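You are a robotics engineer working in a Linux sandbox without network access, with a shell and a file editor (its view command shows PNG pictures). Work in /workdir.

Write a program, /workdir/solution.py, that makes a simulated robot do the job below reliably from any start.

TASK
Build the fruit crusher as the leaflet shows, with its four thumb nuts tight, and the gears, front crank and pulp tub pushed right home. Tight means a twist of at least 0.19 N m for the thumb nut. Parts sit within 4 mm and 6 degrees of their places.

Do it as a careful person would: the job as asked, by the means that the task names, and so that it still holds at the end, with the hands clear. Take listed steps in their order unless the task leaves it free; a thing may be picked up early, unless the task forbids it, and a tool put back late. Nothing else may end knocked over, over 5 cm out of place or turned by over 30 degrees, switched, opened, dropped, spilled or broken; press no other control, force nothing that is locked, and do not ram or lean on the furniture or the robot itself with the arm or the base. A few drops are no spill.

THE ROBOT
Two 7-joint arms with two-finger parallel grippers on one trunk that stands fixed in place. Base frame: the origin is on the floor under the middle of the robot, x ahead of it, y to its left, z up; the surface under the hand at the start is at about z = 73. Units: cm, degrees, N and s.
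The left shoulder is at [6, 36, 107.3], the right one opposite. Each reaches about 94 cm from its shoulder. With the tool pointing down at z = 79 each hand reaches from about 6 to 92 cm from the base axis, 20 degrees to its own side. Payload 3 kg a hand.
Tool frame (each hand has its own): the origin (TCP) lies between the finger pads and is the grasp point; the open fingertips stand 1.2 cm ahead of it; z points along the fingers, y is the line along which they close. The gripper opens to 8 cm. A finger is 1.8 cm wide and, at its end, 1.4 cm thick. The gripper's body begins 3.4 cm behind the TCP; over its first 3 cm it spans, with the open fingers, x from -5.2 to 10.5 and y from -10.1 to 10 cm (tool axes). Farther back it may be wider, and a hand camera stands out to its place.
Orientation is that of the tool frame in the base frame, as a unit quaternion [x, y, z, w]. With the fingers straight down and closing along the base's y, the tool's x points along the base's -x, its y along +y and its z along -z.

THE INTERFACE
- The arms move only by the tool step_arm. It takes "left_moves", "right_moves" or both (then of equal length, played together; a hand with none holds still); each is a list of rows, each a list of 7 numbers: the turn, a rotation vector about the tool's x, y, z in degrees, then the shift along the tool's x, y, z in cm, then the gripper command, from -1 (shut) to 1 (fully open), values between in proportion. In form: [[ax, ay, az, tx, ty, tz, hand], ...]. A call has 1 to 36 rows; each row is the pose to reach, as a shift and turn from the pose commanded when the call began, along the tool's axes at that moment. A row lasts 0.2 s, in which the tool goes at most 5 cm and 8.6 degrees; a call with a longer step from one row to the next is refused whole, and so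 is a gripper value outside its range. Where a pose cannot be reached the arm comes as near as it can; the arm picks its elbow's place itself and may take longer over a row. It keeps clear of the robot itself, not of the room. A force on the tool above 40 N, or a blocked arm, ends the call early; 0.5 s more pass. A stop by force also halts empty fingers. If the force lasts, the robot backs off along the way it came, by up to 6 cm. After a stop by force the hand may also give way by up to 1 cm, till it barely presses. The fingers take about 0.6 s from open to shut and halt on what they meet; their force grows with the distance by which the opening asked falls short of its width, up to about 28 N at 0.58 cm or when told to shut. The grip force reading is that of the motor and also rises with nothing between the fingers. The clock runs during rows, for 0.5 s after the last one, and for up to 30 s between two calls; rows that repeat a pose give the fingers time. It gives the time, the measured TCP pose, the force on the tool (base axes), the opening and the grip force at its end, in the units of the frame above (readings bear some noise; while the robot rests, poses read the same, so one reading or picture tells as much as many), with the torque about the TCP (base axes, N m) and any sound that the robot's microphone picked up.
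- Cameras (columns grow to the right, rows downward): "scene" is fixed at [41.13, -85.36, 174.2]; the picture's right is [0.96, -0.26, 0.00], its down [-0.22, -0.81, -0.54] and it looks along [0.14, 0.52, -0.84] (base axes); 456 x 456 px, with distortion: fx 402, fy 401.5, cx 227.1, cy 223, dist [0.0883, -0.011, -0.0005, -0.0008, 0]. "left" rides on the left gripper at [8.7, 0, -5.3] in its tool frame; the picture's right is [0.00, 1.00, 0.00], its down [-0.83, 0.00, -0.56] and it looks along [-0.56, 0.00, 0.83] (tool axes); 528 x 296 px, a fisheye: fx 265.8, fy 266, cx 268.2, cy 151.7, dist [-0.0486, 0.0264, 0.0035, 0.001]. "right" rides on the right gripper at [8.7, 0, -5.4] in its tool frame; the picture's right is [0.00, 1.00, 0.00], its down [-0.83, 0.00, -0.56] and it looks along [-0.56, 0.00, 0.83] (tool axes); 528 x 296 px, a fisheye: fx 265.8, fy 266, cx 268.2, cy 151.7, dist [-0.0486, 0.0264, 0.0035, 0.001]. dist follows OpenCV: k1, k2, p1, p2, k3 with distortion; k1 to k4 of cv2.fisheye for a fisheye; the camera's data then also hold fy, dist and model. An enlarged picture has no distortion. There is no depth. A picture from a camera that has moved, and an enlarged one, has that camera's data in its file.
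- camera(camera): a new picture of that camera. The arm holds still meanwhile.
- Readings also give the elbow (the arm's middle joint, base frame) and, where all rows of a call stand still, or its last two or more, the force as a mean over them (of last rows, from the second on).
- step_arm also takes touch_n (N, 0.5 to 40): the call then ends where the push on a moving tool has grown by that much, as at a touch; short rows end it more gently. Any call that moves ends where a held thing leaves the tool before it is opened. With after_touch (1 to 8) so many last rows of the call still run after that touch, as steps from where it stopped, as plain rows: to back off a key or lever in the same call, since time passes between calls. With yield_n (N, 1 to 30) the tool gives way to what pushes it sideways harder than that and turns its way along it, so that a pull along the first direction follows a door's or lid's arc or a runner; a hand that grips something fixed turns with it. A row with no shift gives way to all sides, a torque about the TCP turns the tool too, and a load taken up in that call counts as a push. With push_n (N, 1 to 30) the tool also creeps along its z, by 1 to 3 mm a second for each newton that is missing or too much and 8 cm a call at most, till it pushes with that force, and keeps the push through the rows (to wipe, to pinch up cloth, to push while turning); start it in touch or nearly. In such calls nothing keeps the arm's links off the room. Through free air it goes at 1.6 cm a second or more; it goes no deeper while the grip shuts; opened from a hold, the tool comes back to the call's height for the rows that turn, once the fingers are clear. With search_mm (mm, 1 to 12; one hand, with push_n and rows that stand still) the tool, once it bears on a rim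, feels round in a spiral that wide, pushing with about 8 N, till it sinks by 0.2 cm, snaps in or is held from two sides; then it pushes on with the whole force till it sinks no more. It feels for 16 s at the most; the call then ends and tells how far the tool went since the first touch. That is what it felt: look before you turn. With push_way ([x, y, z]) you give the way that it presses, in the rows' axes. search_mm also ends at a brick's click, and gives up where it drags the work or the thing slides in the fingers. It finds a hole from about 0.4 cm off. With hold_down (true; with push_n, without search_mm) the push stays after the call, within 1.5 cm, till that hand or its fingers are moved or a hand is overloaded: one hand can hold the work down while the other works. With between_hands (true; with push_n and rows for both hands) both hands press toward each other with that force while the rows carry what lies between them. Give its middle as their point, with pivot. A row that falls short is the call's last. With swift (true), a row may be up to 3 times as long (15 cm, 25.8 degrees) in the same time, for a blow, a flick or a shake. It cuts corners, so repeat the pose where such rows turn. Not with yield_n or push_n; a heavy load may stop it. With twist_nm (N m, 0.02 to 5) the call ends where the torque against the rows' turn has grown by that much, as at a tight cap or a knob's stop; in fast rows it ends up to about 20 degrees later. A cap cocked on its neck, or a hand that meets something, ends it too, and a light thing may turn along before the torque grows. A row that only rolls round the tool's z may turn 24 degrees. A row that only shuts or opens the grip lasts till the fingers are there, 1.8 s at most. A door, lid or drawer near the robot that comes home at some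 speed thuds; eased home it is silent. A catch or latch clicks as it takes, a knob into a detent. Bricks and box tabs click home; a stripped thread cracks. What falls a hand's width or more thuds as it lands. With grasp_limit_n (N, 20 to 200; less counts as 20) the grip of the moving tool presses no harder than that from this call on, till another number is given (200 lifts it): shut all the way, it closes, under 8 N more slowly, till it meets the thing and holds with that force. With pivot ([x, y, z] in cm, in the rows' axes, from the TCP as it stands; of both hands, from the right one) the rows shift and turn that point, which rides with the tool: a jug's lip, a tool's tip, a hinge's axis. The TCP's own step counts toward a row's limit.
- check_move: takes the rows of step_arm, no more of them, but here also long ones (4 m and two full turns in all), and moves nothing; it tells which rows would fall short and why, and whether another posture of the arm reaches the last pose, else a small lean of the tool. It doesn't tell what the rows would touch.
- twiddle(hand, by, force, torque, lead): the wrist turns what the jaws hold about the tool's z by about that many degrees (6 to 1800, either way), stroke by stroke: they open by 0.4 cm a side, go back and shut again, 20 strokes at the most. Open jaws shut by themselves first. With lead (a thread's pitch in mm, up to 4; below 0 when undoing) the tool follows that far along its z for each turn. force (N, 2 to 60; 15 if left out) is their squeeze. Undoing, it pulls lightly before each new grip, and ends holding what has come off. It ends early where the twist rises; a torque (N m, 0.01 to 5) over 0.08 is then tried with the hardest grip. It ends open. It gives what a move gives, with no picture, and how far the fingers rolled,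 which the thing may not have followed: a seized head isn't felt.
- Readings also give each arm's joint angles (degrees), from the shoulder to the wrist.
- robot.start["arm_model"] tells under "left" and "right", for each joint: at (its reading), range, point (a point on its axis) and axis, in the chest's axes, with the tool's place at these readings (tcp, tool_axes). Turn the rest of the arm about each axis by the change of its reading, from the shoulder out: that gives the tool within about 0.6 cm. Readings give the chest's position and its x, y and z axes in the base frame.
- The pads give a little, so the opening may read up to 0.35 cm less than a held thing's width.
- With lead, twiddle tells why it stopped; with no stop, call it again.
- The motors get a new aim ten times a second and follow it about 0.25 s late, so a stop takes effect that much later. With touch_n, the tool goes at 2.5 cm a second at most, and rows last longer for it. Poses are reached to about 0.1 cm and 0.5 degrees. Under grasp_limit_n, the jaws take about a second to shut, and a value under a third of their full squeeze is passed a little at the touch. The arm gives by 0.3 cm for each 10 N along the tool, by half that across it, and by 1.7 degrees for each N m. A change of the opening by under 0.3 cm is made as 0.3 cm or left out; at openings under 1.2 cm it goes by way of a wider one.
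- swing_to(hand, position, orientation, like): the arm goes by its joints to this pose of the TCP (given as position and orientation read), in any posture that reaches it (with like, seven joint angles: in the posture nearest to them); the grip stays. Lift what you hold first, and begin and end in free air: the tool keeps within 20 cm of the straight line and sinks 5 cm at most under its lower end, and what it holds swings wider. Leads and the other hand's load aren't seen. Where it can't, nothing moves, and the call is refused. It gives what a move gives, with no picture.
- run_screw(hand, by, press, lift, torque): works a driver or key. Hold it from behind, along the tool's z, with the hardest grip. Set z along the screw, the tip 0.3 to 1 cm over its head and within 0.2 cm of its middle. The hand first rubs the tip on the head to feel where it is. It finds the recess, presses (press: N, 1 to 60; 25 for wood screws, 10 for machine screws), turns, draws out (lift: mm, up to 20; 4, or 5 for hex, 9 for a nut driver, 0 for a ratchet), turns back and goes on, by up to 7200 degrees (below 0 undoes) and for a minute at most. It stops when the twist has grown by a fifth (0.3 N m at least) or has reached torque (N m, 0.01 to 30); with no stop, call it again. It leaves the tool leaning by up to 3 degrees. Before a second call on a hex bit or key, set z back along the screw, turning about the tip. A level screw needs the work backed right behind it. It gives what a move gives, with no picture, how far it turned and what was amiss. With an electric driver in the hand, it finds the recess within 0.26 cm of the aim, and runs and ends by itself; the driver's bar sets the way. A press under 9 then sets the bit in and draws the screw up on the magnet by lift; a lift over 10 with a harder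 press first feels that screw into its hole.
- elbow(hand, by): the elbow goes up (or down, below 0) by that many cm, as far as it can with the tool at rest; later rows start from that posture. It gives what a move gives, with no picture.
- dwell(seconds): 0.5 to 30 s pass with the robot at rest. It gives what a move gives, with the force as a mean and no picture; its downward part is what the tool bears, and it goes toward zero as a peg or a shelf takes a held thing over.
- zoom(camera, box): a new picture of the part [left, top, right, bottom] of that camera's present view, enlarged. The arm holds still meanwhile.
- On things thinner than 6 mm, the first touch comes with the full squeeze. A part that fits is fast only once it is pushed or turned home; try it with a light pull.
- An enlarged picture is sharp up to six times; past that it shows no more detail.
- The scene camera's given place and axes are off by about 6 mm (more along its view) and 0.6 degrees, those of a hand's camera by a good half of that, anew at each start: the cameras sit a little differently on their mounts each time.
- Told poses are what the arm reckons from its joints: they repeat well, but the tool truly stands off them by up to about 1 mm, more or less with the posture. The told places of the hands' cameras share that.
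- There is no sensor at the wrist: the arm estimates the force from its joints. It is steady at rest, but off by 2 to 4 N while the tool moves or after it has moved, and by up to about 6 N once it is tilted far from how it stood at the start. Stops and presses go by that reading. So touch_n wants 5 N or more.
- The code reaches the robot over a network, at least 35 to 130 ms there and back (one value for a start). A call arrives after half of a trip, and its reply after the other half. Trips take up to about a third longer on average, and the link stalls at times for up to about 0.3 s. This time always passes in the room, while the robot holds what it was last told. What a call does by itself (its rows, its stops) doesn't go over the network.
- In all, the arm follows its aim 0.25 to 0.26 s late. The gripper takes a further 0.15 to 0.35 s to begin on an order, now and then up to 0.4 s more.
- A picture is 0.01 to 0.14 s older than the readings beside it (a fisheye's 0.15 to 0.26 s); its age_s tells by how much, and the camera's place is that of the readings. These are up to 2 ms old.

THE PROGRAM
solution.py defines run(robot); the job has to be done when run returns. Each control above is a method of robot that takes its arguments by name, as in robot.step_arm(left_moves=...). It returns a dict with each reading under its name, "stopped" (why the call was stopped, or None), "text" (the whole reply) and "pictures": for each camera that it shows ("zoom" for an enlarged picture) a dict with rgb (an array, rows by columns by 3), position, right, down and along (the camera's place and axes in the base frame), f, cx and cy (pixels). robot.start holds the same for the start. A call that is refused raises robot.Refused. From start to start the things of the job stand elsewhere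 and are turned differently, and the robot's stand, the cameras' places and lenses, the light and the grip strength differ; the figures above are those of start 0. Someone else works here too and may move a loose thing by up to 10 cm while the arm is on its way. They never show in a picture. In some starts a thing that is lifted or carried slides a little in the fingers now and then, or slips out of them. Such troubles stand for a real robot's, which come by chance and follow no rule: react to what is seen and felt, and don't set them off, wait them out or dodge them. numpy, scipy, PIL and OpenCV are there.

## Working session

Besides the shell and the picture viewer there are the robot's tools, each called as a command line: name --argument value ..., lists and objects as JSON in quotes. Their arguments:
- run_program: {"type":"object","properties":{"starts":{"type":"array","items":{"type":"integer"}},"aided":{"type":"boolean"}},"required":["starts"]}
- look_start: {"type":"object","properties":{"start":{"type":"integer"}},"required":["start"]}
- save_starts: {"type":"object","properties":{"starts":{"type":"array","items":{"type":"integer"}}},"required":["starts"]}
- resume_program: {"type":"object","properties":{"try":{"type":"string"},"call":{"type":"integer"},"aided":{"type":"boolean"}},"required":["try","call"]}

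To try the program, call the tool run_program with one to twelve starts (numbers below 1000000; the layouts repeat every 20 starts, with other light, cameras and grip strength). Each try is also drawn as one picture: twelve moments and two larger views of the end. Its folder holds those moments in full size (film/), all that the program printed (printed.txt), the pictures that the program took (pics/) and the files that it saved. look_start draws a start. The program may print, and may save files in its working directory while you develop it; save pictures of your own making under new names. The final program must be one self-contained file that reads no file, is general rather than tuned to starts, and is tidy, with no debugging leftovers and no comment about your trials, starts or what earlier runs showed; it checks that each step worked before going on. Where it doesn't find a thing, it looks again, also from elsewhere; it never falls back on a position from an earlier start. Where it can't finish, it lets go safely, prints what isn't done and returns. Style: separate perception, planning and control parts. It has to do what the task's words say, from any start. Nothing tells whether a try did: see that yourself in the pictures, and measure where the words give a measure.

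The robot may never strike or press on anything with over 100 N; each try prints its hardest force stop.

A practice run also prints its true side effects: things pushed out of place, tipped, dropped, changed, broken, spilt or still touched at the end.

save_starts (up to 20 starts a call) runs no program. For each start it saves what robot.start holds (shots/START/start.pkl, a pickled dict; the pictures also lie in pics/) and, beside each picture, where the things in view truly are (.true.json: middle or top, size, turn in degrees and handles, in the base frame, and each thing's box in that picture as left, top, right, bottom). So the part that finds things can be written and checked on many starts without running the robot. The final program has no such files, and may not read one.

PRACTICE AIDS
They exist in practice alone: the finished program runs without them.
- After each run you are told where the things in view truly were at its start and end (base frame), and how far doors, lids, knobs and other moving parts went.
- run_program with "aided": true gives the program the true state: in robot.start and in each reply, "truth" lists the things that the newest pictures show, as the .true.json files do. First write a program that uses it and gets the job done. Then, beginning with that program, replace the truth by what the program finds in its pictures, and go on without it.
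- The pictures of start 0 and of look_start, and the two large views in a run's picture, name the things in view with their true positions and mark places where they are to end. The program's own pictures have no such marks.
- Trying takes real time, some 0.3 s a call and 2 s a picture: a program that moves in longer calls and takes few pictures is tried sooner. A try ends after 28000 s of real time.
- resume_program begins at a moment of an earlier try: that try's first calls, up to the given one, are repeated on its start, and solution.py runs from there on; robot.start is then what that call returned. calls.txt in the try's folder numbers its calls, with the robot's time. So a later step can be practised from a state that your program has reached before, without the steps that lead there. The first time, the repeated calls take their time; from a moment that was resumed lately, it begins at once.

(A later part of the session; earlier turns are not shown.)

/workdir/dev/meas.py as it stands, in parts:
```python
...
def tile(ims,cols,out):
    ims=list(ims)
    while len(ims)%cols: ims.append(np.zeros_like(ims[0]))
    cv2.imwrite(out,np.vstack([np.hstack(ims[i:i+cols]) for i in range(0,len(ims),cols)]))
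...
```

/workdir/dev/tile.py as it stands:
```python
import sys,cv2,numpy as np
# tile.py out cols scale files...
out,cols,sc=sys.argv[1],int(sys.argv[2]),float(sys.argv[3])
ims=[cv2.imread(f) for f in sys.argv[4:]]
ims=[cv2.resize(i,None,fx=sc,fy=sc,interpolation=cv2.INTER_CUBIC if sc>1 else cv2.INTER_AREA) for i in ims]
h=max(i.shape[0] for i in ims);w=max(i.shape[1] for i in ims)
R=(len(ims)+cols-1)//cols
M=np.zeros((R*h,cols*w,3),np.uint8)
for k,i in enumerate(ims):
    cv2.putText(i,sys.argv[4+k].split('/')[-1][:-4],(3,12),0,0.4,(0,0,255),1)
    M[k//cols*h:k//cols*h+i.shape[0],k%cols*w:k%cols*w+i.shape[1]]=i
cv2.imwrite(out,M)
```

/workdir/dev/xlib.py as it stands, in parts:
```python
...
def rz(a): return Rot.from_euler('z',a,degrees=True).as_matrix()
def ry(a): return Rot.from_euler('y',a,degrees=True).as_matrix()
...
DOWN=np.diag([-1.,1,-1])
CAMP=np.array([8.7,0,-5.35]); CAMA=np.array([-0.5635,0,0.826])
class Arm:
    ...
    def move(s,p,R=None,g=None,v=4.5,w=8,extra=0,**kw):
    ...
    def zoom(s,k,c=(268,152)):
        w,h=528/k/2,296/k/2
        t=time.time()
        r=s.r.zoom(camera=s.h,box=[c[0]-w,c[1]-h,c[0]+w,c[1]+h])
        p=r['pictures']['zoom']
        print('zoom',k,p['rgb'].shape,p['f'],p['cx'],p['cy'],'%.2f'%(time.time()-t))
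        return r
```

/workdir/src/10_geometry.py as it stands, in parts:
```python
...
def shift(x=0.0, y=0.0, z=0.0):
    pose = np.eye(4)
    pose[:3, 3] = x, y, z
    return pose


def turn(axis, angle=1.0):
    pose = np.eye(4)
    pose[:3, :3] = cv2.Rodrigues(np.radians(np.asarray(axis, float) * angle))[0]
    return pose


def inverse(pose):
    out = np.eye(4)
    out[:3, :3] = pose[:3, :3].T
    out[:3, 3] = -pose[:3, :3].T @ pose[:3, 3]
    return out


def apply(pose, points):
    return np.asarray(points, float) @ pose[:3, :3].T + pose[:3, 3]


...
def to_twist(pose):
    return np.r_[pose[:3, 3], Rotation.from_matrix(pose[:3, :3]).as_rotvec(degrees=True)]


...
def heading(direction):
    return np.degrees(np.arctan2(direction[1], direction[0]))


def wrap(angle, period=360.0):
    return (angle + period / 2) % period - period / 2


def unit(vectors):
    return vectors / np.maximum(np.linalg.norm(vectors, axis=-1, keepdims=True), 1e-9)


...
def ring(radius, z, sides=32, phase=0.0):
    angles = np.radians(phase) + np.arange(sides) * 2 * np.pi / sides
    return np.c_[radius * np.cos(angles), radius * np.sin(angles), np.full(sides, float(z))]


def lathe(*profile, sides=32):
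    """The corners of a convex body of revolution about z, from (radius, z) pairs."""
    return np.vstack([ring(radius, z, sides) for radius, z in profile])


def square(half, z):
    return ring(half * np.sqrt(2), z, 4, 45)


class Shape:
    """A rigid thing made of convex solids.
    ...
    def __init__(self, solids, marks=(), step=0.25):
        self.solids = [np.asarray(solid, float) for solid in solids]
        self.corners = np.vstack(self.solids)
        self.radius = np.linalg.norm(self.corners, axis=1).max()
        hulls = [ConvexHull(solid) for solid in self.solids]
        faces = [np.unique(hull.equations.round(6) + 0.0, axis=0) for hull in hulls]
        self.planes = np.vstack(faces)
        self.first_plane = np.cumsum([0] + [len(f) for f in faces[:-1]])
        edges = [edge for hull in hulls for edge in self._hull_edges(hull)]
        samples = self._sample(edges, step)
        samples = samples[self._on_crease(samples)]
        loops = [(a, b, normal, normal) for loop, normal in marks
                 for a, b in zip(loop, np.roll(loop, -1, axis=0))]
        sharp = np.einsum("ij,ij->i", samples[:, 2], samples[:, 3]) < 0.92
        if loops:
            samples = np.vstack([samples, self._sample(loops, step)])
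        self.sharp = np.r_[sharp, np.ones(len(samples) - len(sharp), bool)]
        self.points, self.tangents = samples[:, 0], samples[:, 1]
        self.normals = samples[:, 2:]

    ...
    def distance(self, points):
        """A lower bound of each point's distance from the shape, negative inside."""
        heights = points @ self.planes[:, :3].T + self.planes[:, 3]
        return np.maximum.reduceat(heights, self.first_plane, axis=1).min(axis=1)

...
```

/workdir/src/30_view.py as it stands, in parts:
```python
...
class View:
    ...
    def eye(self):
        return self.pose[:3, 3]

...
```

View /workdir/view/a.png

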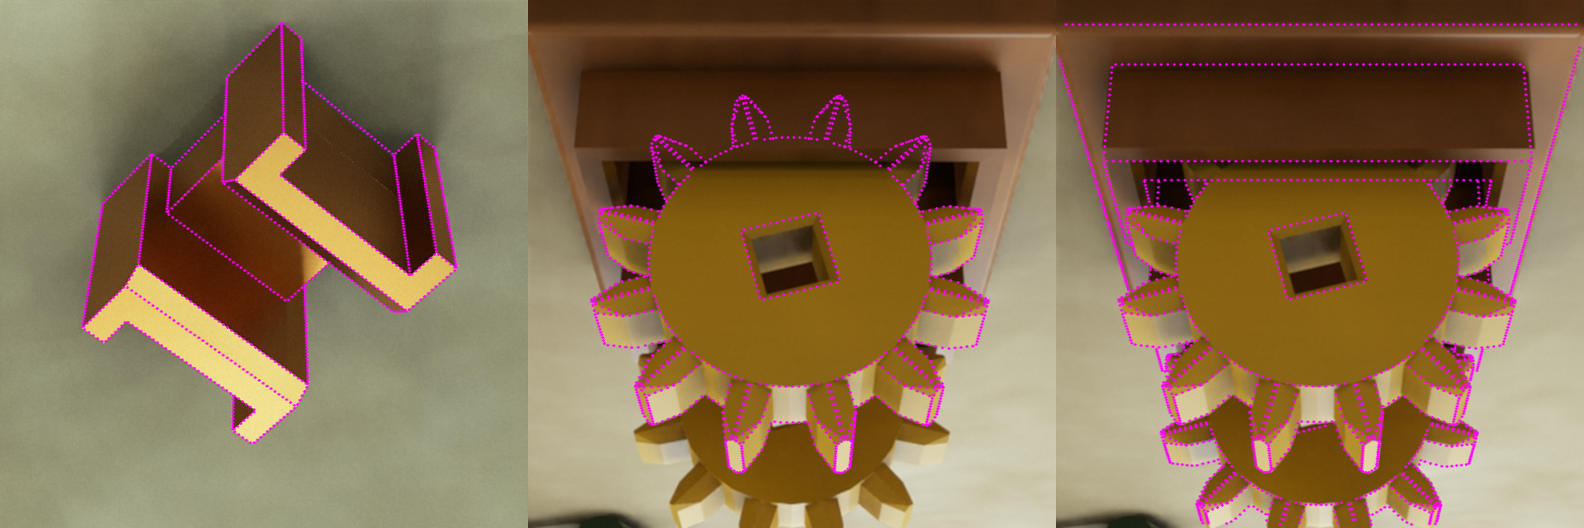

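```bash
cd /workdir; cat > src/20_models.py <<'E'


# ======================================================================================
# The kit and the hand
# ======================================================================================
# The frame's own axes: x from its open front to its back, y to the left, z up from the table.
# Shafts lie along y, with their square ends toward -y.

SIGNS = (1, -1)
ALONG_Y = turn(X, -90)
BOARD_TOP, NOTCH_FLOOR, WALL_TOP, SEAT_TOP, STUD_TOP = 1.6, 9.9, 12.5, 14.5, 14.9
WALL_Y, SHAFT_X, SHAFT_Z, STUD_X = 5.555, 2.58, 11.55, 8.5
SHOULDER_Y, SHAFT_END_Y = -7.0, -10.42


def frame_shape():
    solids = [box(10.85, 9.88, (0, BOARD_TOP)), box((6.7, 7.5), 4.66, (BOARD_TOP, 2.82))]
    for side in SIGNS:
        wall, crest = (side * 4.66, side * 6.45), (side * 4.8, side * 6.31)
        solids.append(box(9.7, wall, (BOARD_TOP, NOTCH_FLOOR)))
        for low, high in ((-9.7, -3.87), (-1.29, 1.29), (3.87, 9.7)):
            solids.append(np.vstack([box((low, high), wall, (NOTCH_FLOOR, WALL_TOP - 0.14)),
                                     box((low + 0.14, high - 0.14), crest, (WALL_TOP,))]))
        solids.append(box((side * 5.45, side * 6.65), 4.66, (7.58, SEAT_TOP)))
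        solids.append(box((side * 6.37, side * 6.65), 4.58, (SEAT_TOP, 15.14)))
        for end in SIGNS:
            solids.append(box((end * 5.47, end * 6.37), (side * 4.29, side * 4.58),
                              (SEAT_TOP, 15.14)))
            solids.append(lathe((0.37, WALL_TOP), (0.37, STUD_TOP), sides=16)
                          + [end * STUD_X, side * WALL_Y, 0])
    return Shape(solids)


def block_shape():
    solids = [box(0.695, 0.945, (0, 1.0))]
    for side in SIGNS:
        solids.append(np.vstack([box((side * 0.695, side * 1.25), 1.25, (0, 2.4)),
                                 box((side * 0.895, side * 1.25), 1.25, (2.6,))]))
        solids += [box((side * 1.25, side * 1.65), (end * 0.946, end * 1.25), (0, 2.6))
                   for end in SIGNS]
    return Shape([solid - [0, 0, 1.3] for solid in solids], step=0.12)


def roller_shape():
    ridge = np.vstack([box((2.03,), 0.52, 4.25), box((2.46,), 0.1, 4.25)])
    solids = [np.vstack([ring(2.1, z, 12, 15) for z in (-4.25, 4.25)]),
              lathe((0.65, SHOULDER_Y), (0.65, 6.97), sides=24),
              np.vstack([square(0.452, SHOULDER_Y), square(0.452, SHAFT_END_Y + 0.12),
                         square(0.33, SHAFT_END_Y)])]
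    solids += [apply(turn(Z, 30 * k), ridge) for k in range(12)]
    return Shape([apply(ALONG_Y, solid) for solid in solids], step=0.3)


def shaft_shape():
    solids = [lathe((0.65, SHOULDER_Y), (0.65, -4.3), sides=24),
              np.vstack([square(0.452, SHOULDER_Y), square(0.452, SHAFT_END_Y + 0.12),
                         square(0.33, SHAFT_END_Y)])]
    return Shape([apply(ALONG_Y, solid) for solid in solids], step=0.07)


def bar_shape():
    holes = [(ring(0.5, face * 0.49, 20) + [end * STUD_X, 0, 0], face * Z)
             for end in SIGNS for face in SIGNS]
    return Shape([box(9.7, 0.84, 0.49)], holes, step=0.2)


def nut_shape():
    return Shape([lathe((0.785, -1.6), (0.785, 0.2)), lathe((1.32, 0.2), (1.32, 1.6))],
                 [(ring(0.45, face * 1.6, 20), face * Z) for face in SIGNS], step=0.15)


def gear_shape():
    tooth = np.vstack([box((1.97, 2.52), 0.285, 0.55), box((2.95,), 0.115, 0.55),
                       box((1.97, 2.95), 0.02, 0.695)])
    solids = [lathe((2.07, -0.695), (2.07, 0.695), sides=36)]
    solids += [apply(turn(Z, 30 * k), tooth) for k in range(12)]
    mouths = [(apply(ALONG_Y, square(0.595, face * 0.695)), face * Y) for face in SIGNS]
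    return Shape([apply(ALONG_Y, solid) for solid in solids], mouths, step=0.17)


def crank_shape():
    """The origin is the socket's mouth; the arm lies along x."""
    handle = lathe((0.79, -2.9), (1.07, -3.38), (1.07, -7.42), (0.79, -7.9), sides=24)
    return Shape([apply(ALONG_Y, lathe((1.095, -2.9), (1.095, 0))),
                  box((0, 7.78), (-2.9, -2.35), 0.65), apply(ALONG_Y, handle) + [7, 0, 0]],
                 [(apply(ALONG_Y, square(0.595, 0)), Y)], step=0.15)


def hopper_shape():
    levels = [(6.15, 4.2, 0), (6.15, 4.2, 1.2), (7.5, 7, 6.2), (7.5, 7, 7.8)]
    solids = []
    for tier, side in itertools.product(zip(levels, levels[1:]), SIGNS):
        solids.append(np.vstack([box((side * (x - 0.3), side * x), y, (z,)) for x, y, z in tier]))
        solids.append(np.vstack([box(x - 0.3, (side * (y - 0.3), side * y), (z,))
                                 for x, y, z in tier]))
    return Shape(solids)


def tub_shape():
    solids = [box(6.4, 4.3, (0, 0.3)), box((-10, -6.4), 1.2, (2.75, 4.4))]
    for side in SIGNS:
        solids += [box(6.4, (side * 4, side * 4.3), (0.3, 5)),
                   box((side * 6.1, side * 6.4), 4, (0.3, 5))]
    return Shape(solids)


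def roller_rack_shape():
    solids = [box(7.38, 7.4, (0, 0.78))]
    for side in SIGNS:
        rail = (side * 4.92, side * 6.12)
        solids.append(box(6.9, rail, (0.78, 3)))
        solids += [box(span, rail, (3, 3.95)) for span in ((-6.9, -4.95), 3.48, (4.95, 6.9))]
    return Shape(solids, step=0.4)


def gear_rack_shape():
    solids = [box(3.95, 4.92, (0, 1.18))]
    for middle, side in itertools.product((2.7, -2.7), SIGNS):
        solids += [box(3.18, (middle + side * 0.86, middle + side * 1.22), (1.18, 2.6)),
                   box((side * 2.83, side * 3.18), (middle - 0.86, middle + 0.86), (1.18, 2.6))]
    return Shape(solids, step=0.3)


def finger_shape():
    """The finger on the tool's +y side, with its pad's face at y = 0."""
    return Shape([np.vstack([box(0.88, (0, 1.5), (-0.6, 0.9)), box(0.58, (0, 1.5), (1.2,))]),
                  np.vstack([box(0.9, (0.75, 1.7), (-0.6,)), box(1.05, (1.8, 2.65), (-2.2,))]),
                  box(1.05, (1.1, 2.65), (-3.4, -2.2))], step=0.3)


def palm_shape():
    """The gripper's body, its camera and the wrist, in the tool's frame."""
    return Shape([np.vstack([box(1.7, 10.1, (-3.4, -10.3)), box(2.1, 5, (-3.4,)),
                             box(3.2, 4, (-8, -10.3))]),
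                  box((6.9, 10.8), 1.5, (-4.6, -8.7)), box((3, 8), 1, (-7, -11)),
                  box((-5.2, -2.5), 2.2, (-4.1, -8.4)),
                  lathe((4.6, -10.3), (8.8, -12), (8.8, -15), (5.5, -17), (5.5, -29), sides=12)],
                 step=0.8)


SHAPES = {"frame": frame_shape(), "block": block_shape(), "roller": roller_shape(),
          "bar": bar_shape(), "nut": nut_shape(), "gear": gear_shape(), "crank": crank_shape(),
          "hopper": hopper_shape(), "tub": tub_shape(), "roller rack": roller_rack_shape(),
          "gear rack": gear_rack_shape()}
SHAFT, FINGER, PALM = shaft_shape(), finger_shape(), palm_shape()
POINTING_DOWN = turn(Y, 180)


def hand_bodies(tool, opening):
    """The hand as (shape, pose) pairs."""
    return [(FINGER, tool @ shift(y=opening / 2)),
            (FINGER, tool @ turn(Z, 180) @ shift(y=opening / 2)), (PALM, tool)]
E
cat dev/xlib.py > solution.py; cat >> solution.py <<'E'
def run(robot):
    L,R=Arm(robot,'left'),Arm(robot,'right')
    L.move([40,45,110])
    # weigh the roller by its square end
    Rr=rz(-9.6)
    P=np.array([52.7,-38.4,76.65])+Rr@[0,-8.0,0]
    Rg=rz(80.4)@DOWN
    R.move(P+[0,0,14],Rg,g=3,extra=2); R.zoom(2.5)
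    for by in (30,-10,30):
        t=time.time();r=robot.elbow(hand='right',by=by);print(r['time'],r['right_position'],r['right_elbow'],r['right_joint angles'],time.time()-t)
    for d in ([.05,0,0],[.1,0,0],[.15,0,0],[.1,0,0],[.05,0,0],[0,0,0],[0,.05,0],[0,.1,0],[0,.05,0],[0,0,0],[0,0,-2],[0,0,-4],[0,0,-2]):
        R.move(P+[0,0,14]+d,extra=1)
    R.move(P+[0,0,.3],extra=2); R.zoom(1.6)
    r=R.move(P+[0,0,.3],g=0,extra=4);print(r['text']); R.zoom(1.6)
    R.move(P+[0,0,1],v=.3,extra=3); R.zoom(1.6)
    r=R.move(P+[0,0,6],v=1,extra=3);print(r['text']); R.zoom(1.6)
    r=robot.dwell(seconds=20);print(r['text']); R.zoom(1.6)
    robot.zoom(camera='scene',box=[260,220,420,380])
    print([t for t in robot.camera(camera='scene')['truth'] if 'roller' in t['name']])
E
```

```text
(no output)
```

run_program --starts '[8]' --aided true

```text
start 8: the program ran to its end; ended at 51 s after 31 calls; force stops 0; side effects: gr roller is still touched; picture: runs/007_start8/film.png
truly, at the start (base frame, cm): bearing block middle [49.1, 37.2, 74.3], turned 121.0 degrees; bearing block middle [45.7, 22.5, 74.3], turned -132.0 degrees; bearing block middle [30.6, 1.1, 74.3], turned -174.0 degrees; bearing block middle [42.4, 11.4, 74.3], turned 41.0 degrees; fluted roller middle [52.5, -40.0, 76.6], turned -9.0 degrees; gear middle [39.6, -43.6, 77.1], turned -1.0 degrees; keeper bar middle [35.2, -2.8, 73.5], turned -5.0 degrees; fluted roller middle [60.8, -41.4, 76.6], turned 171.0 degrees; gear middle [39.5, -49.0, 77.1], turned -1.0 degrees; keeper bar middle [39.5, -5.0, 73.5], turned 0.0 degrees; crank middle [50.3, -23.2, 74.1], turned 20.0 degrees; hopper middle [72.9, 34.3, 76.9], turned -160.0 degrees; pulp tub middle [58.8, 14.7, 75.5],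 turned 108.0 degrees; thumb nut middle [34.1, 34.0, 74.6], turned -86.0 degrees; thumb nut middle [32.4, 28.1, 74.6], turned -77.0 degrees; thumb nut middle [43.9, 29.4, 74.6], turned -90.0 degrees
truly, at the end (base frame, cm): bearing block middle [49.1, 37.2, 74.3], turned 121.0 degrees; bearing block middle [45.7, 22.5, 74.3], turned -132.0 degrees; bearing block middle [30.6, 1.1, 74.3], turned -174.0 degrees; bearing block middle [42.4, 11.4, 74.3], turned 41.0 degrees; fluted roller middle [52.4, -40.1, 82.3], turned -146.0 degrees; gear middle [39.6, -43.6, 77.1], turned -1.0 degrees; keeper bar middle [35.2, -2.8, 73.5], turned -5.0 degrees; fluted roller middle [60.6, -41.4, 76.6], turned 170.0 degrees; gear middle [39.5, -49.0, 77.1], turned -1.0 degrees; keeper bar middle [39.5, -5.0, 73.5], turned 0.0 degrees; crank middle [50.3, -23.2, 74.1], turned 20.0 degrees; hopper middle [72.9, 34.3, 76.9], turned -160.0 degrees; pulp tub middle [58.8, 14.7, 75.5], turned 108.0 degrees; thumb nut middle [34.1, 34.0, 74.6], turned -86.0 degrees; thumb nut middle [32.4, 28.1, 74.6], turned -77.0 degrees; thumb nut middle [43.9, 29.4, 74.6], turned -90.0 degrees
 0.0], [0.0, 1.0, 0.0], [0.0, 0.0, 1.0]]
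zoom 1.6 (528, 528, 3) 341.9 264.2 263.3 0.75
right move [ 51.37 -46.29  77.65] -> [ 51.37 -46.28  77.63] rot [-0.31  0.19 -0.06] F [ 0.4  0.6 -5.3] w 0.88 None [] 1.88 [35.0, 31.7, -40.0, 138.4, 51.3, 25.3, -129.4]
zoom 1.6 (528, 528, 3) 341.9 264.2 263.3 1.03
right move [ 51.37 -46.29  82.65] -> [ 51.31 -46.34  82.63] rot [-0.06  0.25  0.11] F [-1.8 -0.5 -4.2] w 0.88 None [] 2.40 [42.5, 23.9, -49.8, 141.4, 39.8, 28.7, -121.5]
time: 30.4
left_position: [39.97, 44.98, 110.0]
left_orientation: [0.0, 1.0, 0.0, -0.001]
left_force: [-0.6, 0.7, -1.7]
left_mean force: [-0.52, 0.67, -1.73]
left_moment: [0.19, -0.09, 0.21]
left_gripper_width: 8.01
left_grasp_force: 0.1
left_joint angles: [-10.1, -36.9, -4.1, 148.9, -2.7, 68.0, -12.4]
left_elbow: [-6.29, 34.41, 137.5]
right_position: [51.31, -46.34, 82.63]
right_orientation: [-0.646, 0.763, 0.001, -0.002]
right_force: [-1.8, -0.5, -4.2]
right_mean force: [-1.83, -0.02, -4.18]
right_moment: [-0.19, -0.23, -0.18]
right_gripper_width: 0.88
right_grasp_force: 40.3
right_joint angles: [42.5, 23.9, -49.8, 141.4, 39.8, 28.7, -121.5]
right_elbow: [23.32, -28.71, 134.0]
right joints allow a turn about the tool's z of: [260.0, -110.0]
chest position: [0.01, 0.01, 107.31]
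chest axes: [[1.0, 0.0, -0.0001], [0.0, 1.0, 0.0], [0.0001, 0.0, 1.0]]
zoom 1.6 (528, 528, 3) 341.9 264.2 263.3 0.78
time: 51.1
left_position: [39.97, 44.98, 110.0]
left_orientation: [0.0, 1.0, 0.0, -0.001]
left_force: [-0.7, 0.5, -1.7]
left_mean force: [-0.53, 0.62, -1.77]
left_moment: [0.21, -0.09, 0.22]
left_gripper_width: 8.01
left_grasp_force: 0.0
left_joint angles: [-10.1, -36.9, -4.1, 148.9, -2.7, 68.0, -12.4]
left_elbow: [-6.29, 34.41, 137.5]
right_position: [51.32, -46.34, 82.63]
right_orientation: [-0.646, 0.763, 0.001, -0.002]
right_force: [-1.6, -0.3, -4.2]
right_mean force: [-1.76, -0.37, -4.19]
right_moment: [-0.22, -0.21, -0.18]
right_gripper_width: 0.88
right_grasp_force: 39.5
right_joint angles: [42.5, 23.9, -49.8, 141.4, 39.8, 28.7, -121.5]
right_elbow: [23.32, -28.71, 134.0]
chest position: [0.01, 0.01, 107.31]
chest axes: [[1.0, 0.0, -0.0001], [0.0, 1.0, 0.0], [0.0001, 0.0, 1.0]]
zoom 1.6 (528, 528, 3) 341.9 264.2 263.3 0.96
[{'name': 'fluted roller', 'centre': [52.4, -40.1, 82.3], 'size': [4.9, 4.9, 17.4], 'yaw': -146.0, 'tilt': 90, 'foot_top_z': [79.8, 84.8]}, {'name': 'fluted roller', 'centre': [60.6, -41.4, 76.6], 'size': [4.9, 4.9, 17.4], 'yaw': 170.0, 'tilt': 90, 'foot_top_z': [73.9, 79.4]}]
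```

```bash
cd /workdir; D=runs/007_start8; grep -v "^left_\|^chest\|elbow\|joint" $D/printed.txt | cut -c1-130; python3 dev/tile.py view/a.png 4 0.8 $(ls $D/pics/*zoom*.png)
```

```text
left move [ 40.  45. 110.] -> [ 39.94  45.   110.03] rot [-0.23 -0.11  0.  ] F [ 0.   1.7 -0.8] w 8.01 None [] 0.51 [-10.1, -37.0,
right move [ 51.37 -46.29  90.65] -> [ 51.34 -46.32  90.62] rot [-0.09 -0.07  0.11] F [ 0.3 -0.2 -0.2] w 3.04 None [] 1.27 [21.3, 
zoom 2.5 (528, 528, 3) 611.3 264.4 263.1 1.32
5.4 [51.34, -46.29, 90.62] [15.28, -37.29, 138.6] [21.3, 2.5, -33.8, 144.0, 2.2, 33.9, -94.8] 0.4003257751464844
7.9 [51.37, -46.28, 90.65] [19.9, -15.48, 128.6] [75.3, 46.9, -87.2, 139.1, 60.1, 57.2, -134.3] 1.1898155212402344
9.6 [51.38, -46.31, 90.63] [16.61, -31.72, 137.9] [67.0, 11.8, -78.0, 143.3, 19.8, 35.9, -107.4] 0.6644463539123535
right move [ 51.42 -46.29  90.65] -> [ 51.38 -46.31  90.63] rot [0.   0.   0.03] F [ 0.5  0.4 -1.2] w 3.04 None [] 0.39 [67.0, 11.
right move [ 51.47 -46.29  90.65] -> [ 51.49 -46.32  90.64] rot [0.   0.   0.03] F [-0.4  1.6 -0.9] w 3.04 None [] 0.60 [66.3, 12.
right move [ 51.52 -46.29  90.65] -> [ 51.49 -46.31  90.64] rot [0.   0.   0.03] F [-0.1  1.8 -0.7] w 3.04 None [] 0.40 [66.3, 12.
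right move [ 51.47 -46.29  90.65] -> [ 51.49 -46.31  90.64] rot [0.   0.   0.03] F [-0.3  1.9 -0.8] w 3.04 None [] 0.40 [66.3, 12.
right move [ 51.42 -46.29  90.65] -> [ 51.42 -46.28  90.62] rot [0.   0.   0.03] F [-2.   0.6 -0.2] w 3.04 None [] 0.42 [66.7, 11.
right move [ 51.37 -46.29  90.65] -> [ 51.42 -46.28  90.63] rot [0.   0.   0.03] F [-1.8  0.8 -0.2] w 3.04 None [] 0.40 [66.7, 11.
right move [ 51.37 -46.24  90.65] -> [ 51.35 -46.22  90.63] rot [0.   0.   0.03] F [-1.5  0.6  0.2] w 3.04 None [] 0.41 [67.2, 11.
right move [ 51.37 -46.19  90.65] -> [ 51.35 -46.22  90.63] rot [0.   0.   0.03] F [-1.1  0.3  0.1] w 3.04 None [] 0.62 [67.2, 11.
right move [ 51.37 -46.24  90.65] -> [ 51.35 -46.22  90.63] rot [0.   0.   0.03] F [-1.3  0.5  0.2] w 3.04 None [] 0.41 [67.2, 11.
right move [ 51.37 -46.29  90.65] -> [ 51.35 -46.22  90.63] rot [0.   0.   0.03] F [-1.2  0.6  0.1] w 3.04 None [] 0.41 [67.2, 11.
right move [ 51.37 -46.29  88.65] -> [ 51.34 -46.32  88.67] rot [0.   0.   0.03] F [-1.3  0.4 -0.6] w 3.04 None [] 0.43 [58.6, 14.
right move [ 51.37 -46.29  86.65] -> [ 51.35 -46.31  86.69] rot [0.   0.   0.03] F [-1.1  1.6  0.3] w 3.04 None [] 0.44 [52.4, 18.
right move [ 51.37 -46.29  88.65] -> [ 51.35 -46.3   88.63] rot [0.   0.   0.03] F [-1.6 -0.4  0.4] w 3.04 None [] 0.42 [57.8, 14.
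right move [ 51.37 -46.29  76.95] -> [ 51.32 -46.26  76.92] rot [0.   0.   0.03] F [-3.2  1.8 -1.6] w 3.04 None [] 0.91 [33.8, 32.
zoom 1.6 (528, 528, 3) 341.9 264.2 263.3 0.79
right move [ 51.37 -46.29  76.95] -> [ 51.34 -46.26  76.95] rot [ 0.    0.   -0.06] F [-1.8  1.9 -1. ] w 0.88 None [] 1.73 [33.8, 
time: 26.2
right_position: [51.34, -46.26, 76.95]
right_orientation: [-0.645, 0.764, 0.0, 0.0]
right_force: [-1.8, 1.9, -1.0]
right_mean force: [-2.2, 1.77, -1.09]
right_moment: [-0.14, -0.32, 0.01]
right_gripper_width: 0.88
right_grasp_force: 39.7
zoom 1.6 (528, 528, 3) 341.9 264.2 263.3 0.75
right move [ 51.37 -46.29  77.65] -> [ 51.37 -46.28  77.63] rot [-0.31  0.19 -0.06] F [ 0.4  0.6 -5.3] w 0.88 None [] 1.88 [35.0, 
zoom 1.6 (528, 528, 3) 341.9 264.2 263.3 1.03
right move [ 51.37 -46.29  82.65] -> [ 51.31 -46.34  82.63] rot [-0.06  0.25  0.11] F [-1.8 -0.5 -4.2] w 0.88 None [] 2.40 [42.5, 
time: 30.4
right_position: [51.31, -46.34, 82.63]
right_orientation: [-0.646, 0.763, 0.001, -0.002]
right_force: [-1.8, -0.5, -4.2]
right_mean force: [-1.83, -0.02, -4.18]
right_moment: [-0.19, -0.23, -0.18]
right_gripper_width: 0.88
right_grasp_force: 40.3
zoom 1.6 (528, 528, 3) 341.9 264.2 263.3 0.78
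time: 51.1
right_position: [51.32, -46.34, 82.63]
right_orientation: [-0.646, 0.763, 0.001, -0.002]
right_force: [-1.6, -0.3, -4.2]
right_mean force: [-1.76, -0.37, -4.19]
right_moment: [-0.22, -0.21, -0.18]
right_gripper_width: 0.88
right_grasp_force: 39.5
zoom 1.6 (528, 528, 3) 341.9 264.2 263.3 0.96
[{'name': 'fluted roller', 'centre': [52.4, -40.1, 82.3], 'size': [4.9, 4.9, 17.4], 'yaw': -146.0, 'tilt': 90, 'foot_top_z': [79.8
```

View /workdir/view/a.png

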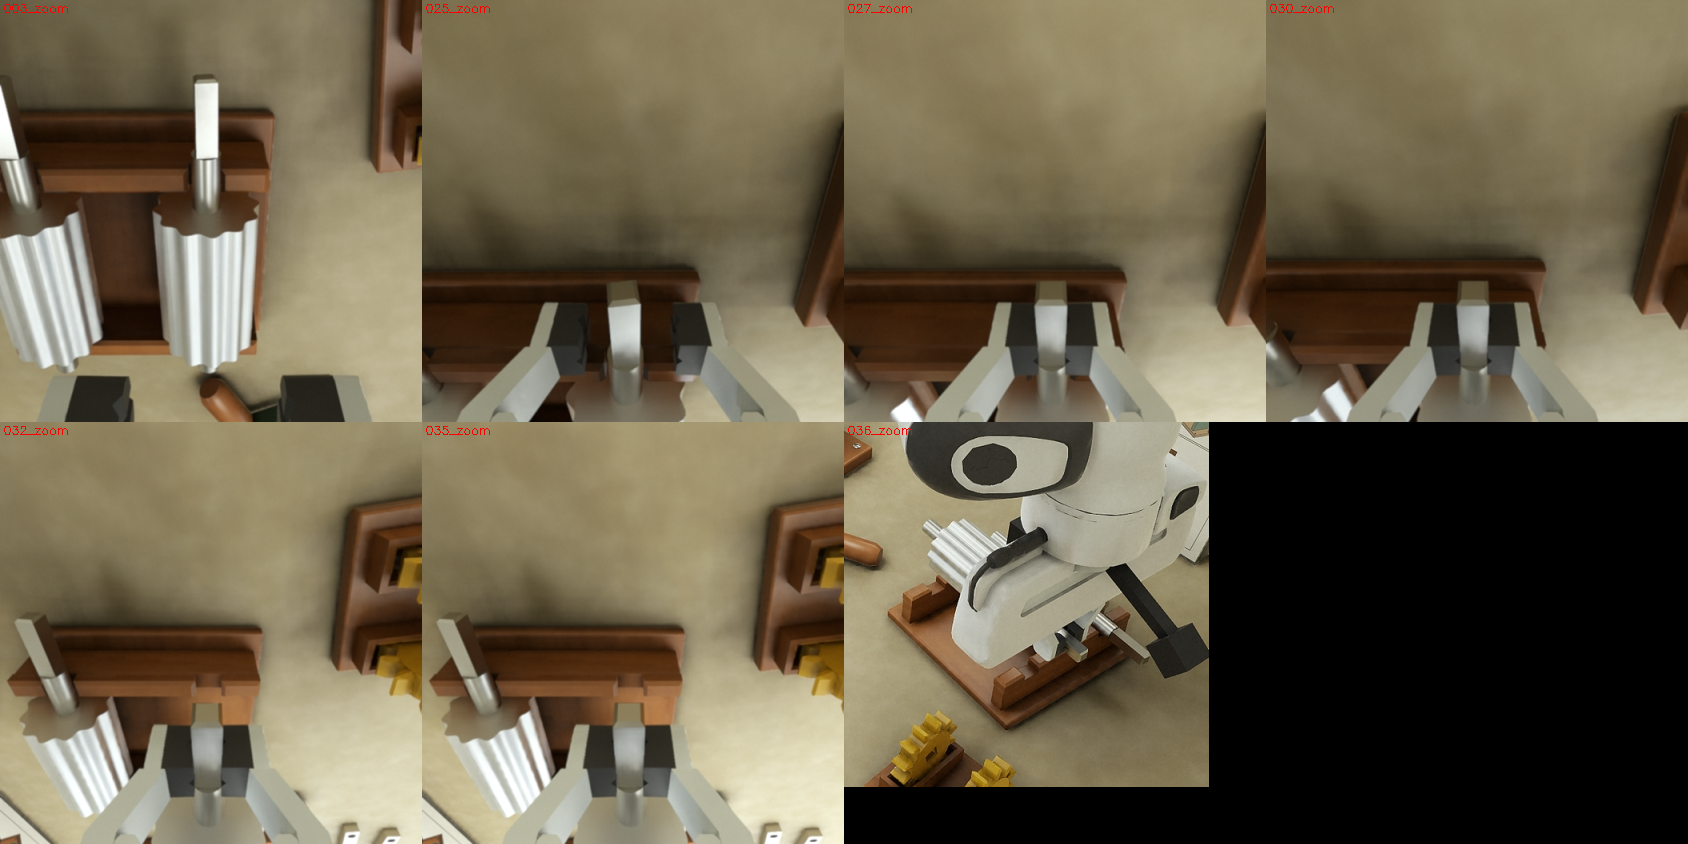

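```bash
cd /workdir
cat > src/40_kin.py <<'E'


# ======================================================================================
# Planning
# ======================================================================================

class Kinematics:
    """One arm's joints, for telling beforehand which poses it reaches with room to spare."""

    def __init__(self, model, chest):
        self.at = np.array(model["at"], float)
        self.low, self.high = np.array(model["range"], float).T
        self.points = apply(chest, model["point"])
        self.axes = unit(np.array(model["axis"]) @ chest[:3, :3].T)
        tool = shift(*model["tcp"])
        tool[:3, :3] = Rotation.from_matrix(np.array(model["tool_axes"]).T).as_matrix()
        self.tool = chest @ tool
        self.shoulder = self.points[0]

    def forward(self, joints):
        """Tool poses, and each joint's point and axis, for rows of joint angles."""
        chain = np.tile(np.eye(4), (len(joints), 1, 1))
        points, axes = [], []
        for point, axis, angles in zip(self.points, self.axes, np.radians(joints - self.at).T):
            points.append(chain[:, :3, :3] @ point + chain[:, :3, 3])
            axes.append(chain[:, :3, :3] @ axis)
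            link = np.tile(np.eye(4), (len(joints), 1, 1))
            link[:, :3, :3] = Rotation.from_rotvec(np.outer(angles, axis)).as_matrix()
            link[:, :3, 3] = point - link[:, :3, :3] @ point
            chain = chain @ link
        return chain @ self.tool, np.stack(points, 1), np.stack(axes, 1)

    def bearing(self, point):
        return heading(np.asarray(point)[:2] - self.shoulder[:2])

    def solve(self, targets):
        """Elbow-up joint angles for each pose, and their room in degrees (below 0: not reached)."""
        targets = np.array(targets)
        joints = np.tile([0, 10, 0, 115, 0, 60, 0.0], (len(targets), 1))
        wrists = targets[:, :3, 3] - 20 * targets[:, :3, 2]
        joints[:, 0] = self.axes[0, 2] * np.array([self.bearing(wrist) for wrist in wrists])
        poses, _, axes = self.forward(joints)
        rest = Rotation.from_matrix(targets[:, :3, :3] @ poses[:, :3, :3].transpose(0, 2, 1))
        joints[:, 6] = np.einsum("ij,ij->i", rest.as_rotvec(degrees=True), axes[:, 6])
        ease = np.array([1, 1, 0.15, 1, 1, 1, 1])
        for _ in range(25):
            poses, points, axes = self.forward(joints)
            spin = Rotation.from_matrix(targets[:, :3, :3] @ poses[:, :3, :3].transpose(0, 2, 1))
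            error = np.c_[(targets[:, :3, 3] - poses[:, :3, 3]) / 30, spin.as_rotvec()]
            levers = np.cross(axes, poses[:, None, :3, 3] - points) / 30
            jacobian = np.concatenate([levers, axes], axis=2) * ease[:, None]
            normal = jacobian.transpose(0, 2, 1) @ jacobian + 0.004 * np.eye(6)
            step = np.degrees(jacobian @ np.linalg.solve(normal, error[..., None]))[..., 0] * ease
            joints += step * np.minimum(1, 20 / (np.abs(step).max(axis=1, keepdims=True) + 1e-9))
            joints[:, :6] = np.clip(joints[:, :6], self.low[:6], self.high[:6])
        middle = (self.low[6] + self.high[6]) / 2
        joints[:, 6] = middle + wrap(joints[:, 6] - middle)
        room = np.minimum(joints - self.low, self.high - joints)
        room[:, 3] = np.minimum(3 * room[:, 3], joints[:, 3] - 35)
        room[:, 6] -= 15
        return joints, np.where(np.abs(error).max(axis=1) < 0.01, room.min(axis=1), -99)

    def roll_between(self, start, goal):
        """The turn about the vertical that leads from one posture to another within the limits."""
        poses = self.forward(np.linspace(start, goal, 24))[0][:, :3, :3]
        steps = Rotation.from_matrix(poses[1:] @ poses[:-1].transpose(0, 2, 1))
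        return steps.as_rotvec(degrees=True)[:, 2].sum()


def clearance(movers, obstacles, enough=3.0):
    """The least distance between two sets of (shape, pose) pairs, up to `enough`."""
    least = enough
    for pair in itertools.product(movers, obstacles):
        for (shape, pose), (other, place) in (pair, pair[::-1]):
            if np.linalg.norm(pose[:3, 3] - place[:3, 3]) > shape.radius + other.radius + least:
                break
            points = apply(inverse(place) @ pose, shape.points)
            margin = max(least, 0)
            near = ((points > other.low - margin) & (points < other.high + margin)).all(axis=1)
            if near.any():
                least = min(least, other.distance(points[near]).min())
    return least


def blend(start, goal, fractions, roll=None):
    """Poses between two; with `roll`, going about the vertical the way that is nearest to it."""
    spin = Rotation.from_matrix(goal[:3, :3] @ start[:3, :3].T)
    quaternion = spin.as_quat()
    yaw = wrap(2 * np.degrees(np.arctan2(quaternion[2], quaternion[3])))
    if roll is not None:
        yaw = roll + wrap(yaw - roll)
    lean = to_twist(inverse(turn(Z, yaw) @ start) @ goal)[3:]
    poses = []
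    for fraction in fractions:
        pose = turn(Z, yaw * fraction) @ start @ turn(lean, fraction)
        pose[:3, 3] = start[:3, 3] + fraction * (goal[:3, 3] - start[:3, 3])
        poses.append(pose)
    return poses
E
sed -i 's/        self.radius = np.linalg.norm(self.corners, axis=1).max()/&\n        self.low, self.high = self.corners.min(axis=0), self.corners.max(axis=0)/' src/10_geometry.py
cat dev/xlib.py > solution.py; cat >> solution.py <<'E'
def run(robot):
    L,R=Arm(robot,'left'),Arm(robot,'right')
    def st(A,x,y,pitch):
        Rm=ry(pitch)@DOWN
        A.move(np.array([x,y,122])-Rm@CAMP,Rm,extra=1);A.zoom(2.0)
    L.move([38,42,112])
    for x,y,p in [(40,-18,34),(40,-50,34),(58,-50,20),(58,-18,20)]: st(R,x,y,p)
    R.move([38,-42,112],DOWN,extra=1); R.zoom(1.7,(268,240)); R.move([38,-42,112],g=2,extra=3); R.zoom(2.6,(268,260))
    for x,y,p in [(40,38,34),(40,10,34),(58,10,20),(58,38,20)]: st(L,x,y,p)
    L.move([38,42,112],DOWN,extra=1); L.zoom(1.7,(268,240)); L.move([38,42,112],g=2,extra=3); L.zoom(2.6,(268,260))
E
sed -i "s/^        print(s.h,'move'.*/        if r['stopped'] or err>0.3: print(s.h,p,s.p,r['stopped'])/; /print('zoom'/d" solution.py
```

```text
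(no output)
```

run_program --starts '[0,17,18,13]' --aided true

```text
start 0: the program crashed; ended at 14 s after 11 calls; force stops 0; side effects: none; picture: runs/008_start0/film.png
truly, at the start (base frame, cm): bearing block middle [42.2, 27.6, 74.3], turned 67.0 degrees; bearing block middle [51.3, 22.9, 74.3], turned -176.0 degrees; bearing block middle [47.3, -6.3, 74.3], turned 145.0 degrees; bearing block middle [74.0, -0.1, 74.3], turned 179.0 degrees; fluted roller middle [58.4, -55.7, 76.6], turned -1.0 degrees; gear middle [45.8, -59.0, 77.1], turned 3.0 degrees; keeper bar middle [35.3, 8.6, 73.5], turned -177.0 degrees; fluted roller middle [66.7, -55.8, 76.6], turned 179.0 degrees; gear middle [46.1, -64.4, 77.1], turned 3.0 degrees; keeper bar middle [42.0, -20.6, 73.5], turned -21.0 degrees; crank middle [46.1, -41.6, 74.1], turned 19.0 degrees; hopper middle [75.1, 26.7, 76.9], turned 54.0 degrees; pulp tub middle [61.3, -0.1, 75.5], turned -124.0 degrees; thumb nut middle [40.5, 19.7, 74.6], turned -157.0 degrees; thumb nut middle [46.3, 17.7, 74.6], turned -70.0 degrees; thumb nut middle [42.2, 7.2, 74.6], turned -112.0 degrees
truly, at the end (base frame, cm): bearing block middle [42.2, 27.6, 74.3], turned 67.0 degrees; bearing block middle [51.3, 22.9, 74.3], turned -176.0 degrees; bearing block middle [47.3, -6.3, 74.3], turned 145.0 degrees; bearing block middle [74.0, -0.1, 74.3], turned 179.0 degrees; fluted roller middle [58.4, -55.7, 76.6], turned -1.0 degrees; gear middle [45.8, -59.0, 77.1], turned 3.0 degrees; keeper bar middle [35.3, 8.6, 73.5], turned -177.0 degrees; fluted roller middle [66.7, -55.8, 76.6], turned 179.0 degrees; gear middle [46.1, -64.4, 77.1], turned 3.0 degrees; keeper bar middle [42.0, -20.6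, 73.5], turned -21.0 degrees; crank middle [46.1, -41.6, 74.1], turned 19.0 degrees; hopper middle [75.1, 26.7, 76.9], turned 54.0 degrees; pulp tub middle [61.3, -0.1, 75.5], turned -124.0 degrees; thumb nut middle [40.5, 19.7, 74.6], turned -157.0 degrees; thumb nut middle [46.3, 17.7, 74.6], turned -70.0 degrees; thumb nut middle [42.2, 7.2, 74.6], turned -112.0 degrees
Traceback (most recent call last):
  File "solution.py", line 45, in run
    R.move([38,-42,112],DOWN,extra=1); R.zoom(1.7,(268,240)); R.move([38,-42,112],g=2,extra=3); R.zoom(2.6,(268,260))
                                       ~~~~~~^^^^^^^^^^^^^^^
  File "solution.py", line 35, in zoom
    r=s.r.zoom(camera=s.h,box=[c[0]-w,c[1]-h,c[0]+w,c[1]+h])
Refused: 327.05882352941177 is not a number from 0 to 296

start 17: the program crashed; ended at 14 s after 11 calls; force stops 0; side effects: none; picture: runs/008_start17/film.png
truly, at the start (base frame, cm): bearing block middle [65.4, 14.9, 74.3], turned 103.0 degrees; bearing block middle [76.0, 13.7, 74.3], turned -37.0 degrees; bearing block middle [61.7, -14.3, 74.3], turned -71.0 degrees; bearing block middle [69.5, 26.8, 74.3], turned -63.0 degrees; fluted roller middle [76.5, -47.6, 76.6], turned 13.0 degrees; gear middle [62.4, -51.9, 77.1], turned -7.0 degrees; keeper bar middle [79.8, -29.5, 73.5], turned -90.0 degrees; fluted roller middle [84.6, -45.7, 76.6], turned -167.0 degrees; gear middle [61.8, -57.3, 77.1], turned -7.0 degrees; keeper bar middle [55.5, -12.0, 73.5], turned 10.0 degrees; crank middle [62.4, -38.3, 74.1], turned -37.0 degrees; hopper middle [90.2, 21.8, 76.9], turned -61.0 degrees; pulp tub middle [71.0, 3.2, 75.5], turned -103.0 degrees; thumb nut middle [59.7, 22.6, 74.6], turned -92.0 degrees; thumb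 nut middle [55.2, 17.3, 74.6], turned -89.0 degrees; thumb nut middle [68.3, 21.1, 74.6], turned -120.0 degrees
truly, at the end (base frame, cm): bearing block middle [65.4, 14.9, 74.3], turned 103.0 degrees; bearing block middle [76.0, 13.7, 74.3], turned -37.0 degrees; bearing block middle [61.7, -14.3, 74.3], turned -71.0 degrees; bearing block middle [69.5, 26.8, 74.3], turned -63.0 degrees; fluted roller middle [76.5, -47.6, 76.6], turned 13.0 degrees; gear middle [62.4, -51.9, 77.1], turned -7.0 degrees; keeper bar middle [79.8, -29.5, 73.5], turned -90.0 degrees; fluted roller middle [84.6, -45.7, 76.6], turned -167.0 degrees; gear middle [61.8, -57.3, 77.1], turned -7.0 degrees; keeper bar middle [55.5, -12.0, 73.5], turned 10.0 degrees; crank middle [62.4, -38.3, 74.1], turned -37.0 degrees; hopper middle [90.2, 21.8, 76.9], turned -61.0 degrees; pulp tub middle [71.0, 3.2, 75.5], turned -103.0 degrees; thumb nut middle [59.7, 22.6, 74.6], turned -92.0 degrees; thumb nut middle [55.2, 17.3, 74.6], turned -89.0 degrees; thumb nut middle [68.3, 21.1, 74.6], turned -120.0 degrees
Traceback (most recent call last):
  File "solution.py", line 45, in run
    R.move([38,-42,112],DOWN,extra=1); R.zoom(1.7,(268,240)); R.move([38,-42,112],g=2,extra=3); R.zoom(2.6,(268,260))
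                                       ~~~~~~^^^^^^^^^^^^^^^
  File "solution.py", line 35, in zoom
    r=s.r.zoom(camera=s.h,box=[c[0]-w,c[1]-h,c[0]+w,c[1]+h])
Refused: 327.05882352941177 is not a number from 0 to 296

start 18: the program crashed; ended at 15 s after 11 calls; force stops 0; side effects: none; picture: runs/008_start18/film.png
truly, at the start (base frame, cm): bearing block middle [28.3, 25.8, 74.3], turned 114.0 degrees; bearing block middle [23.3, 20.0, 74.3], turned -57.0 degrees; bearing block middle [41.3, 20.3, 74.3], turned -174.0 degrees; bearing block middle [60.1, -13.1, 74.3], turned -67.0 degrees; fluted roller middle [45.0, -51.4, 76.6], turned -18.0 degrees; gear middle [25.7, -59.3, 77.1], turned 1.0 degrees; keeper bar middle [24.2, -22.6, 73.5], turned 5.0 degrees; fluted roller middle [52.9, -54.0, 76.6], turned 162.0 degrees; gear middle [25.8, -64.7, 77.1], turned 1.0 degrees; keeper bar middle [29.8, -26.3, 73.5], turned -1.0 degrees; crank middle [31.4, -46.4, 74.1], turned -13.0 degrees; hopper middle [54.5, 18.8, 76.9], turned -13.0 degrees; pulp tub middle [48.9, -3.1, 75.5], turned -72.0 degrees; thumb nut middle [34.4, 12.9, 74.6], turned -64.0 degrees; thumb nut middle [25.8, 9.5, 74.6], turned -88.0 degrees; thumb nut middle [32.7, -9.3, 74.6], turned -85.0 degrees
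truly, at the end (base frame, cm): bearing block middle [28.3, 25.8, 74.3], turned 114.0 degrees; bearing block middle [23.3, 20.0, 74.3], turned -57.0 degrees; bearing block middle [41.3, 20.3, 74.3], turned -174.0 degrees; bearing block middle [60.1, -13.1, 74.3], turned -67.0 degrees; fluted roller middle [45.0, -51.4, 76.6], turned -18.0 degrees; gear middle [25.7, -59.3, 77.1], turned 1.0 degrees; keeper bar middle [24.2, -22.6, 73.5], turned 5.0 degrees; fluted roller middle [52.9, -54.0, 76.6], turned 162.0 degrees; gear middle [25.8, -64.7, 77.1], turned 1.0 degrees; keeper bar middle [29.8, -26.3, 73.5], turned -1.0 degrees; crank middle [31.4, -46.4, 74.1], turned -13.0 degrees; hopper middle [54.5, 18.8, 76.9], turned -13.0 degrees; pulp tub middle [48.9, -3.1, 75.5], turned -72.0 degrees; thumb nut middle [34.4, 12.9, 74.6], turned -64.0 degrees; thumb nut middle [25.8, 9.5, 74.6], turned -88.0 degrees; thumb nut middle [32.7, -9.3, 74.6], turned -85.0 degrees
Traceback (most recent call last):
  File "solution.py", line 45, in run
    R.move([38,-42,112],DOWN,extra=1); R.zoom(1.7,(268,240)); R.move([38,-42,112],g=2,extra=3); R.zoom(2.6,(268,260))
                                       ~~~~~~^^^^^^^^^^^^^^^
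  File "solution.py", line 35, in zoom
    r=s.r.zoom(camera=s.h,box=[c[0]-w,c[1]-h,c[0]+w,c[1]+h])
Refused: 327.05882352941177 is not a number from 0 to 296

start 13: the program crashed; ended at 14 s after 11 calls; force stops 0; side effects: none; picture: runs/008_start13/film.png
truly, at the start (base frame, cm): bearing block middle [49.0, 18.5, 74.3], turned -74.0 degrees; bearing block middle [50.3, 24.7, 74.3], turned -45.0 degrees; bearing block middle [36.5, -1.6, 74.3], turned -128.0 degrees; bearing block middle [43.4, -35.6, 74.3], turned 161.0 degrees; fluted roller middle [59.6, -56.5, 76.6], turned -5.0 degrees; gear middle [48.5, -58.4, 77.1], turned 15.0 degrees; keeper bar middle [51.2, -41.8, 73.5], turned -91.0 degrees; fluted roller middle [68.0, -57.2, 76.6], turned 175.0 degrees; gear middle [49.9, -63.6, 77.1], turned 15.0 degrees; keeper bar middle [41.5, -19.1, 73.5], turned -6.0 degrees; crank middle [46.2, -48.7, 74.1], turned -3.0 degrees; hopper middle [63.9, 18.6, 76.9], turned 5.0 degrees; pulp tub middle [55.7, -0.8, 75.5], turned 127.0 degrees; thumb nut middle [42.5, 18.6, 74.6], turned -119.0 degrees; thumb nut middle [39.9, 7.7, 74.6], turned 100.0 degrees; thumb nut middle [42.8, 2.5, 74.6], turned -89.0 degrees
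truly, at the end (base frame, cm): bearing block middle [49.0, 18.5, 74.3], turned -74.0 degrees; bearing block middle [50.3, 24.7, 74.3], turned -45.0 degrees; bearing block middle [36.5, -1.6, 74.3], turned -128.0 degrees; bearing block middle [43.4, -35.6, 74.3], turned 161.0 degrees; fluted roller middle [59.6, -56.5, 76.6], turned -5.0 degrees; gear middle [48.5, -58.4, 77.1], turned 15.0 degrees; keeper bar middle [51.2, -41.8, 73.5], turned -91.0 degrees; fluted roller middle [68.0, -57.2, 76.6], turned 175.0 degrees; gear middle [49.9, -63.6, 77.1], turned 15.0 degrees; keeper bar middle [41.5, -19.1, 73.5], turned -6.0 degrees; crank middle [46.2, -48.7, 74.1], turned -3.0 degrees; hopper middle [63.9, 18.6, 76.9], turned 5.0 degrees; pulp tub middle [55.7, -0.8, 75.5], turned 127.0 degrees; thumb nut middle [42.5, 18.6, 74.6], turned -119.0 degrees; thumb nut middle [39.9, 7.7, 74.6], turned 100.0 degrees; thumb nut middle [42.8, 2.5, 74.6], turned -89.0 degrees
Traceback (most recent call last):
  File "solution.py", line 45, in run
    R.move([38,-42,112],DOWN,extra=1); R.zoom(1.7,(268,240)); R.move([38,-42,112],g=2,extra=3); R.zoom(2.6,(268,260))
                                       ~~~~~~^^^^^^^^^^^^^^^
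  File "solution.py", line 35, in zoom
    r=s.r.zoom(camera=s.h,box=[c[0]-w,c[1]-h,c[0]+w,c[1]+h])
Refused: 327.05882352941177 is not a number from 0 to 296
```

```bash
cd /workdir; ls runs; python3 dev/tile.py view/a.png 6 0.58 $(ls runs/008*/pics/*zoom*.png) $(ls runs/009*/pics/*zoom*.png)
```

```text
002_start1
003_start8
004_start8
005_start8
006_start8
007_start8
008_start0
008_start13
008_start17
008_start18ls: cannot access 'runs/009*/pics/*zoom*.png': No such file or directory
```

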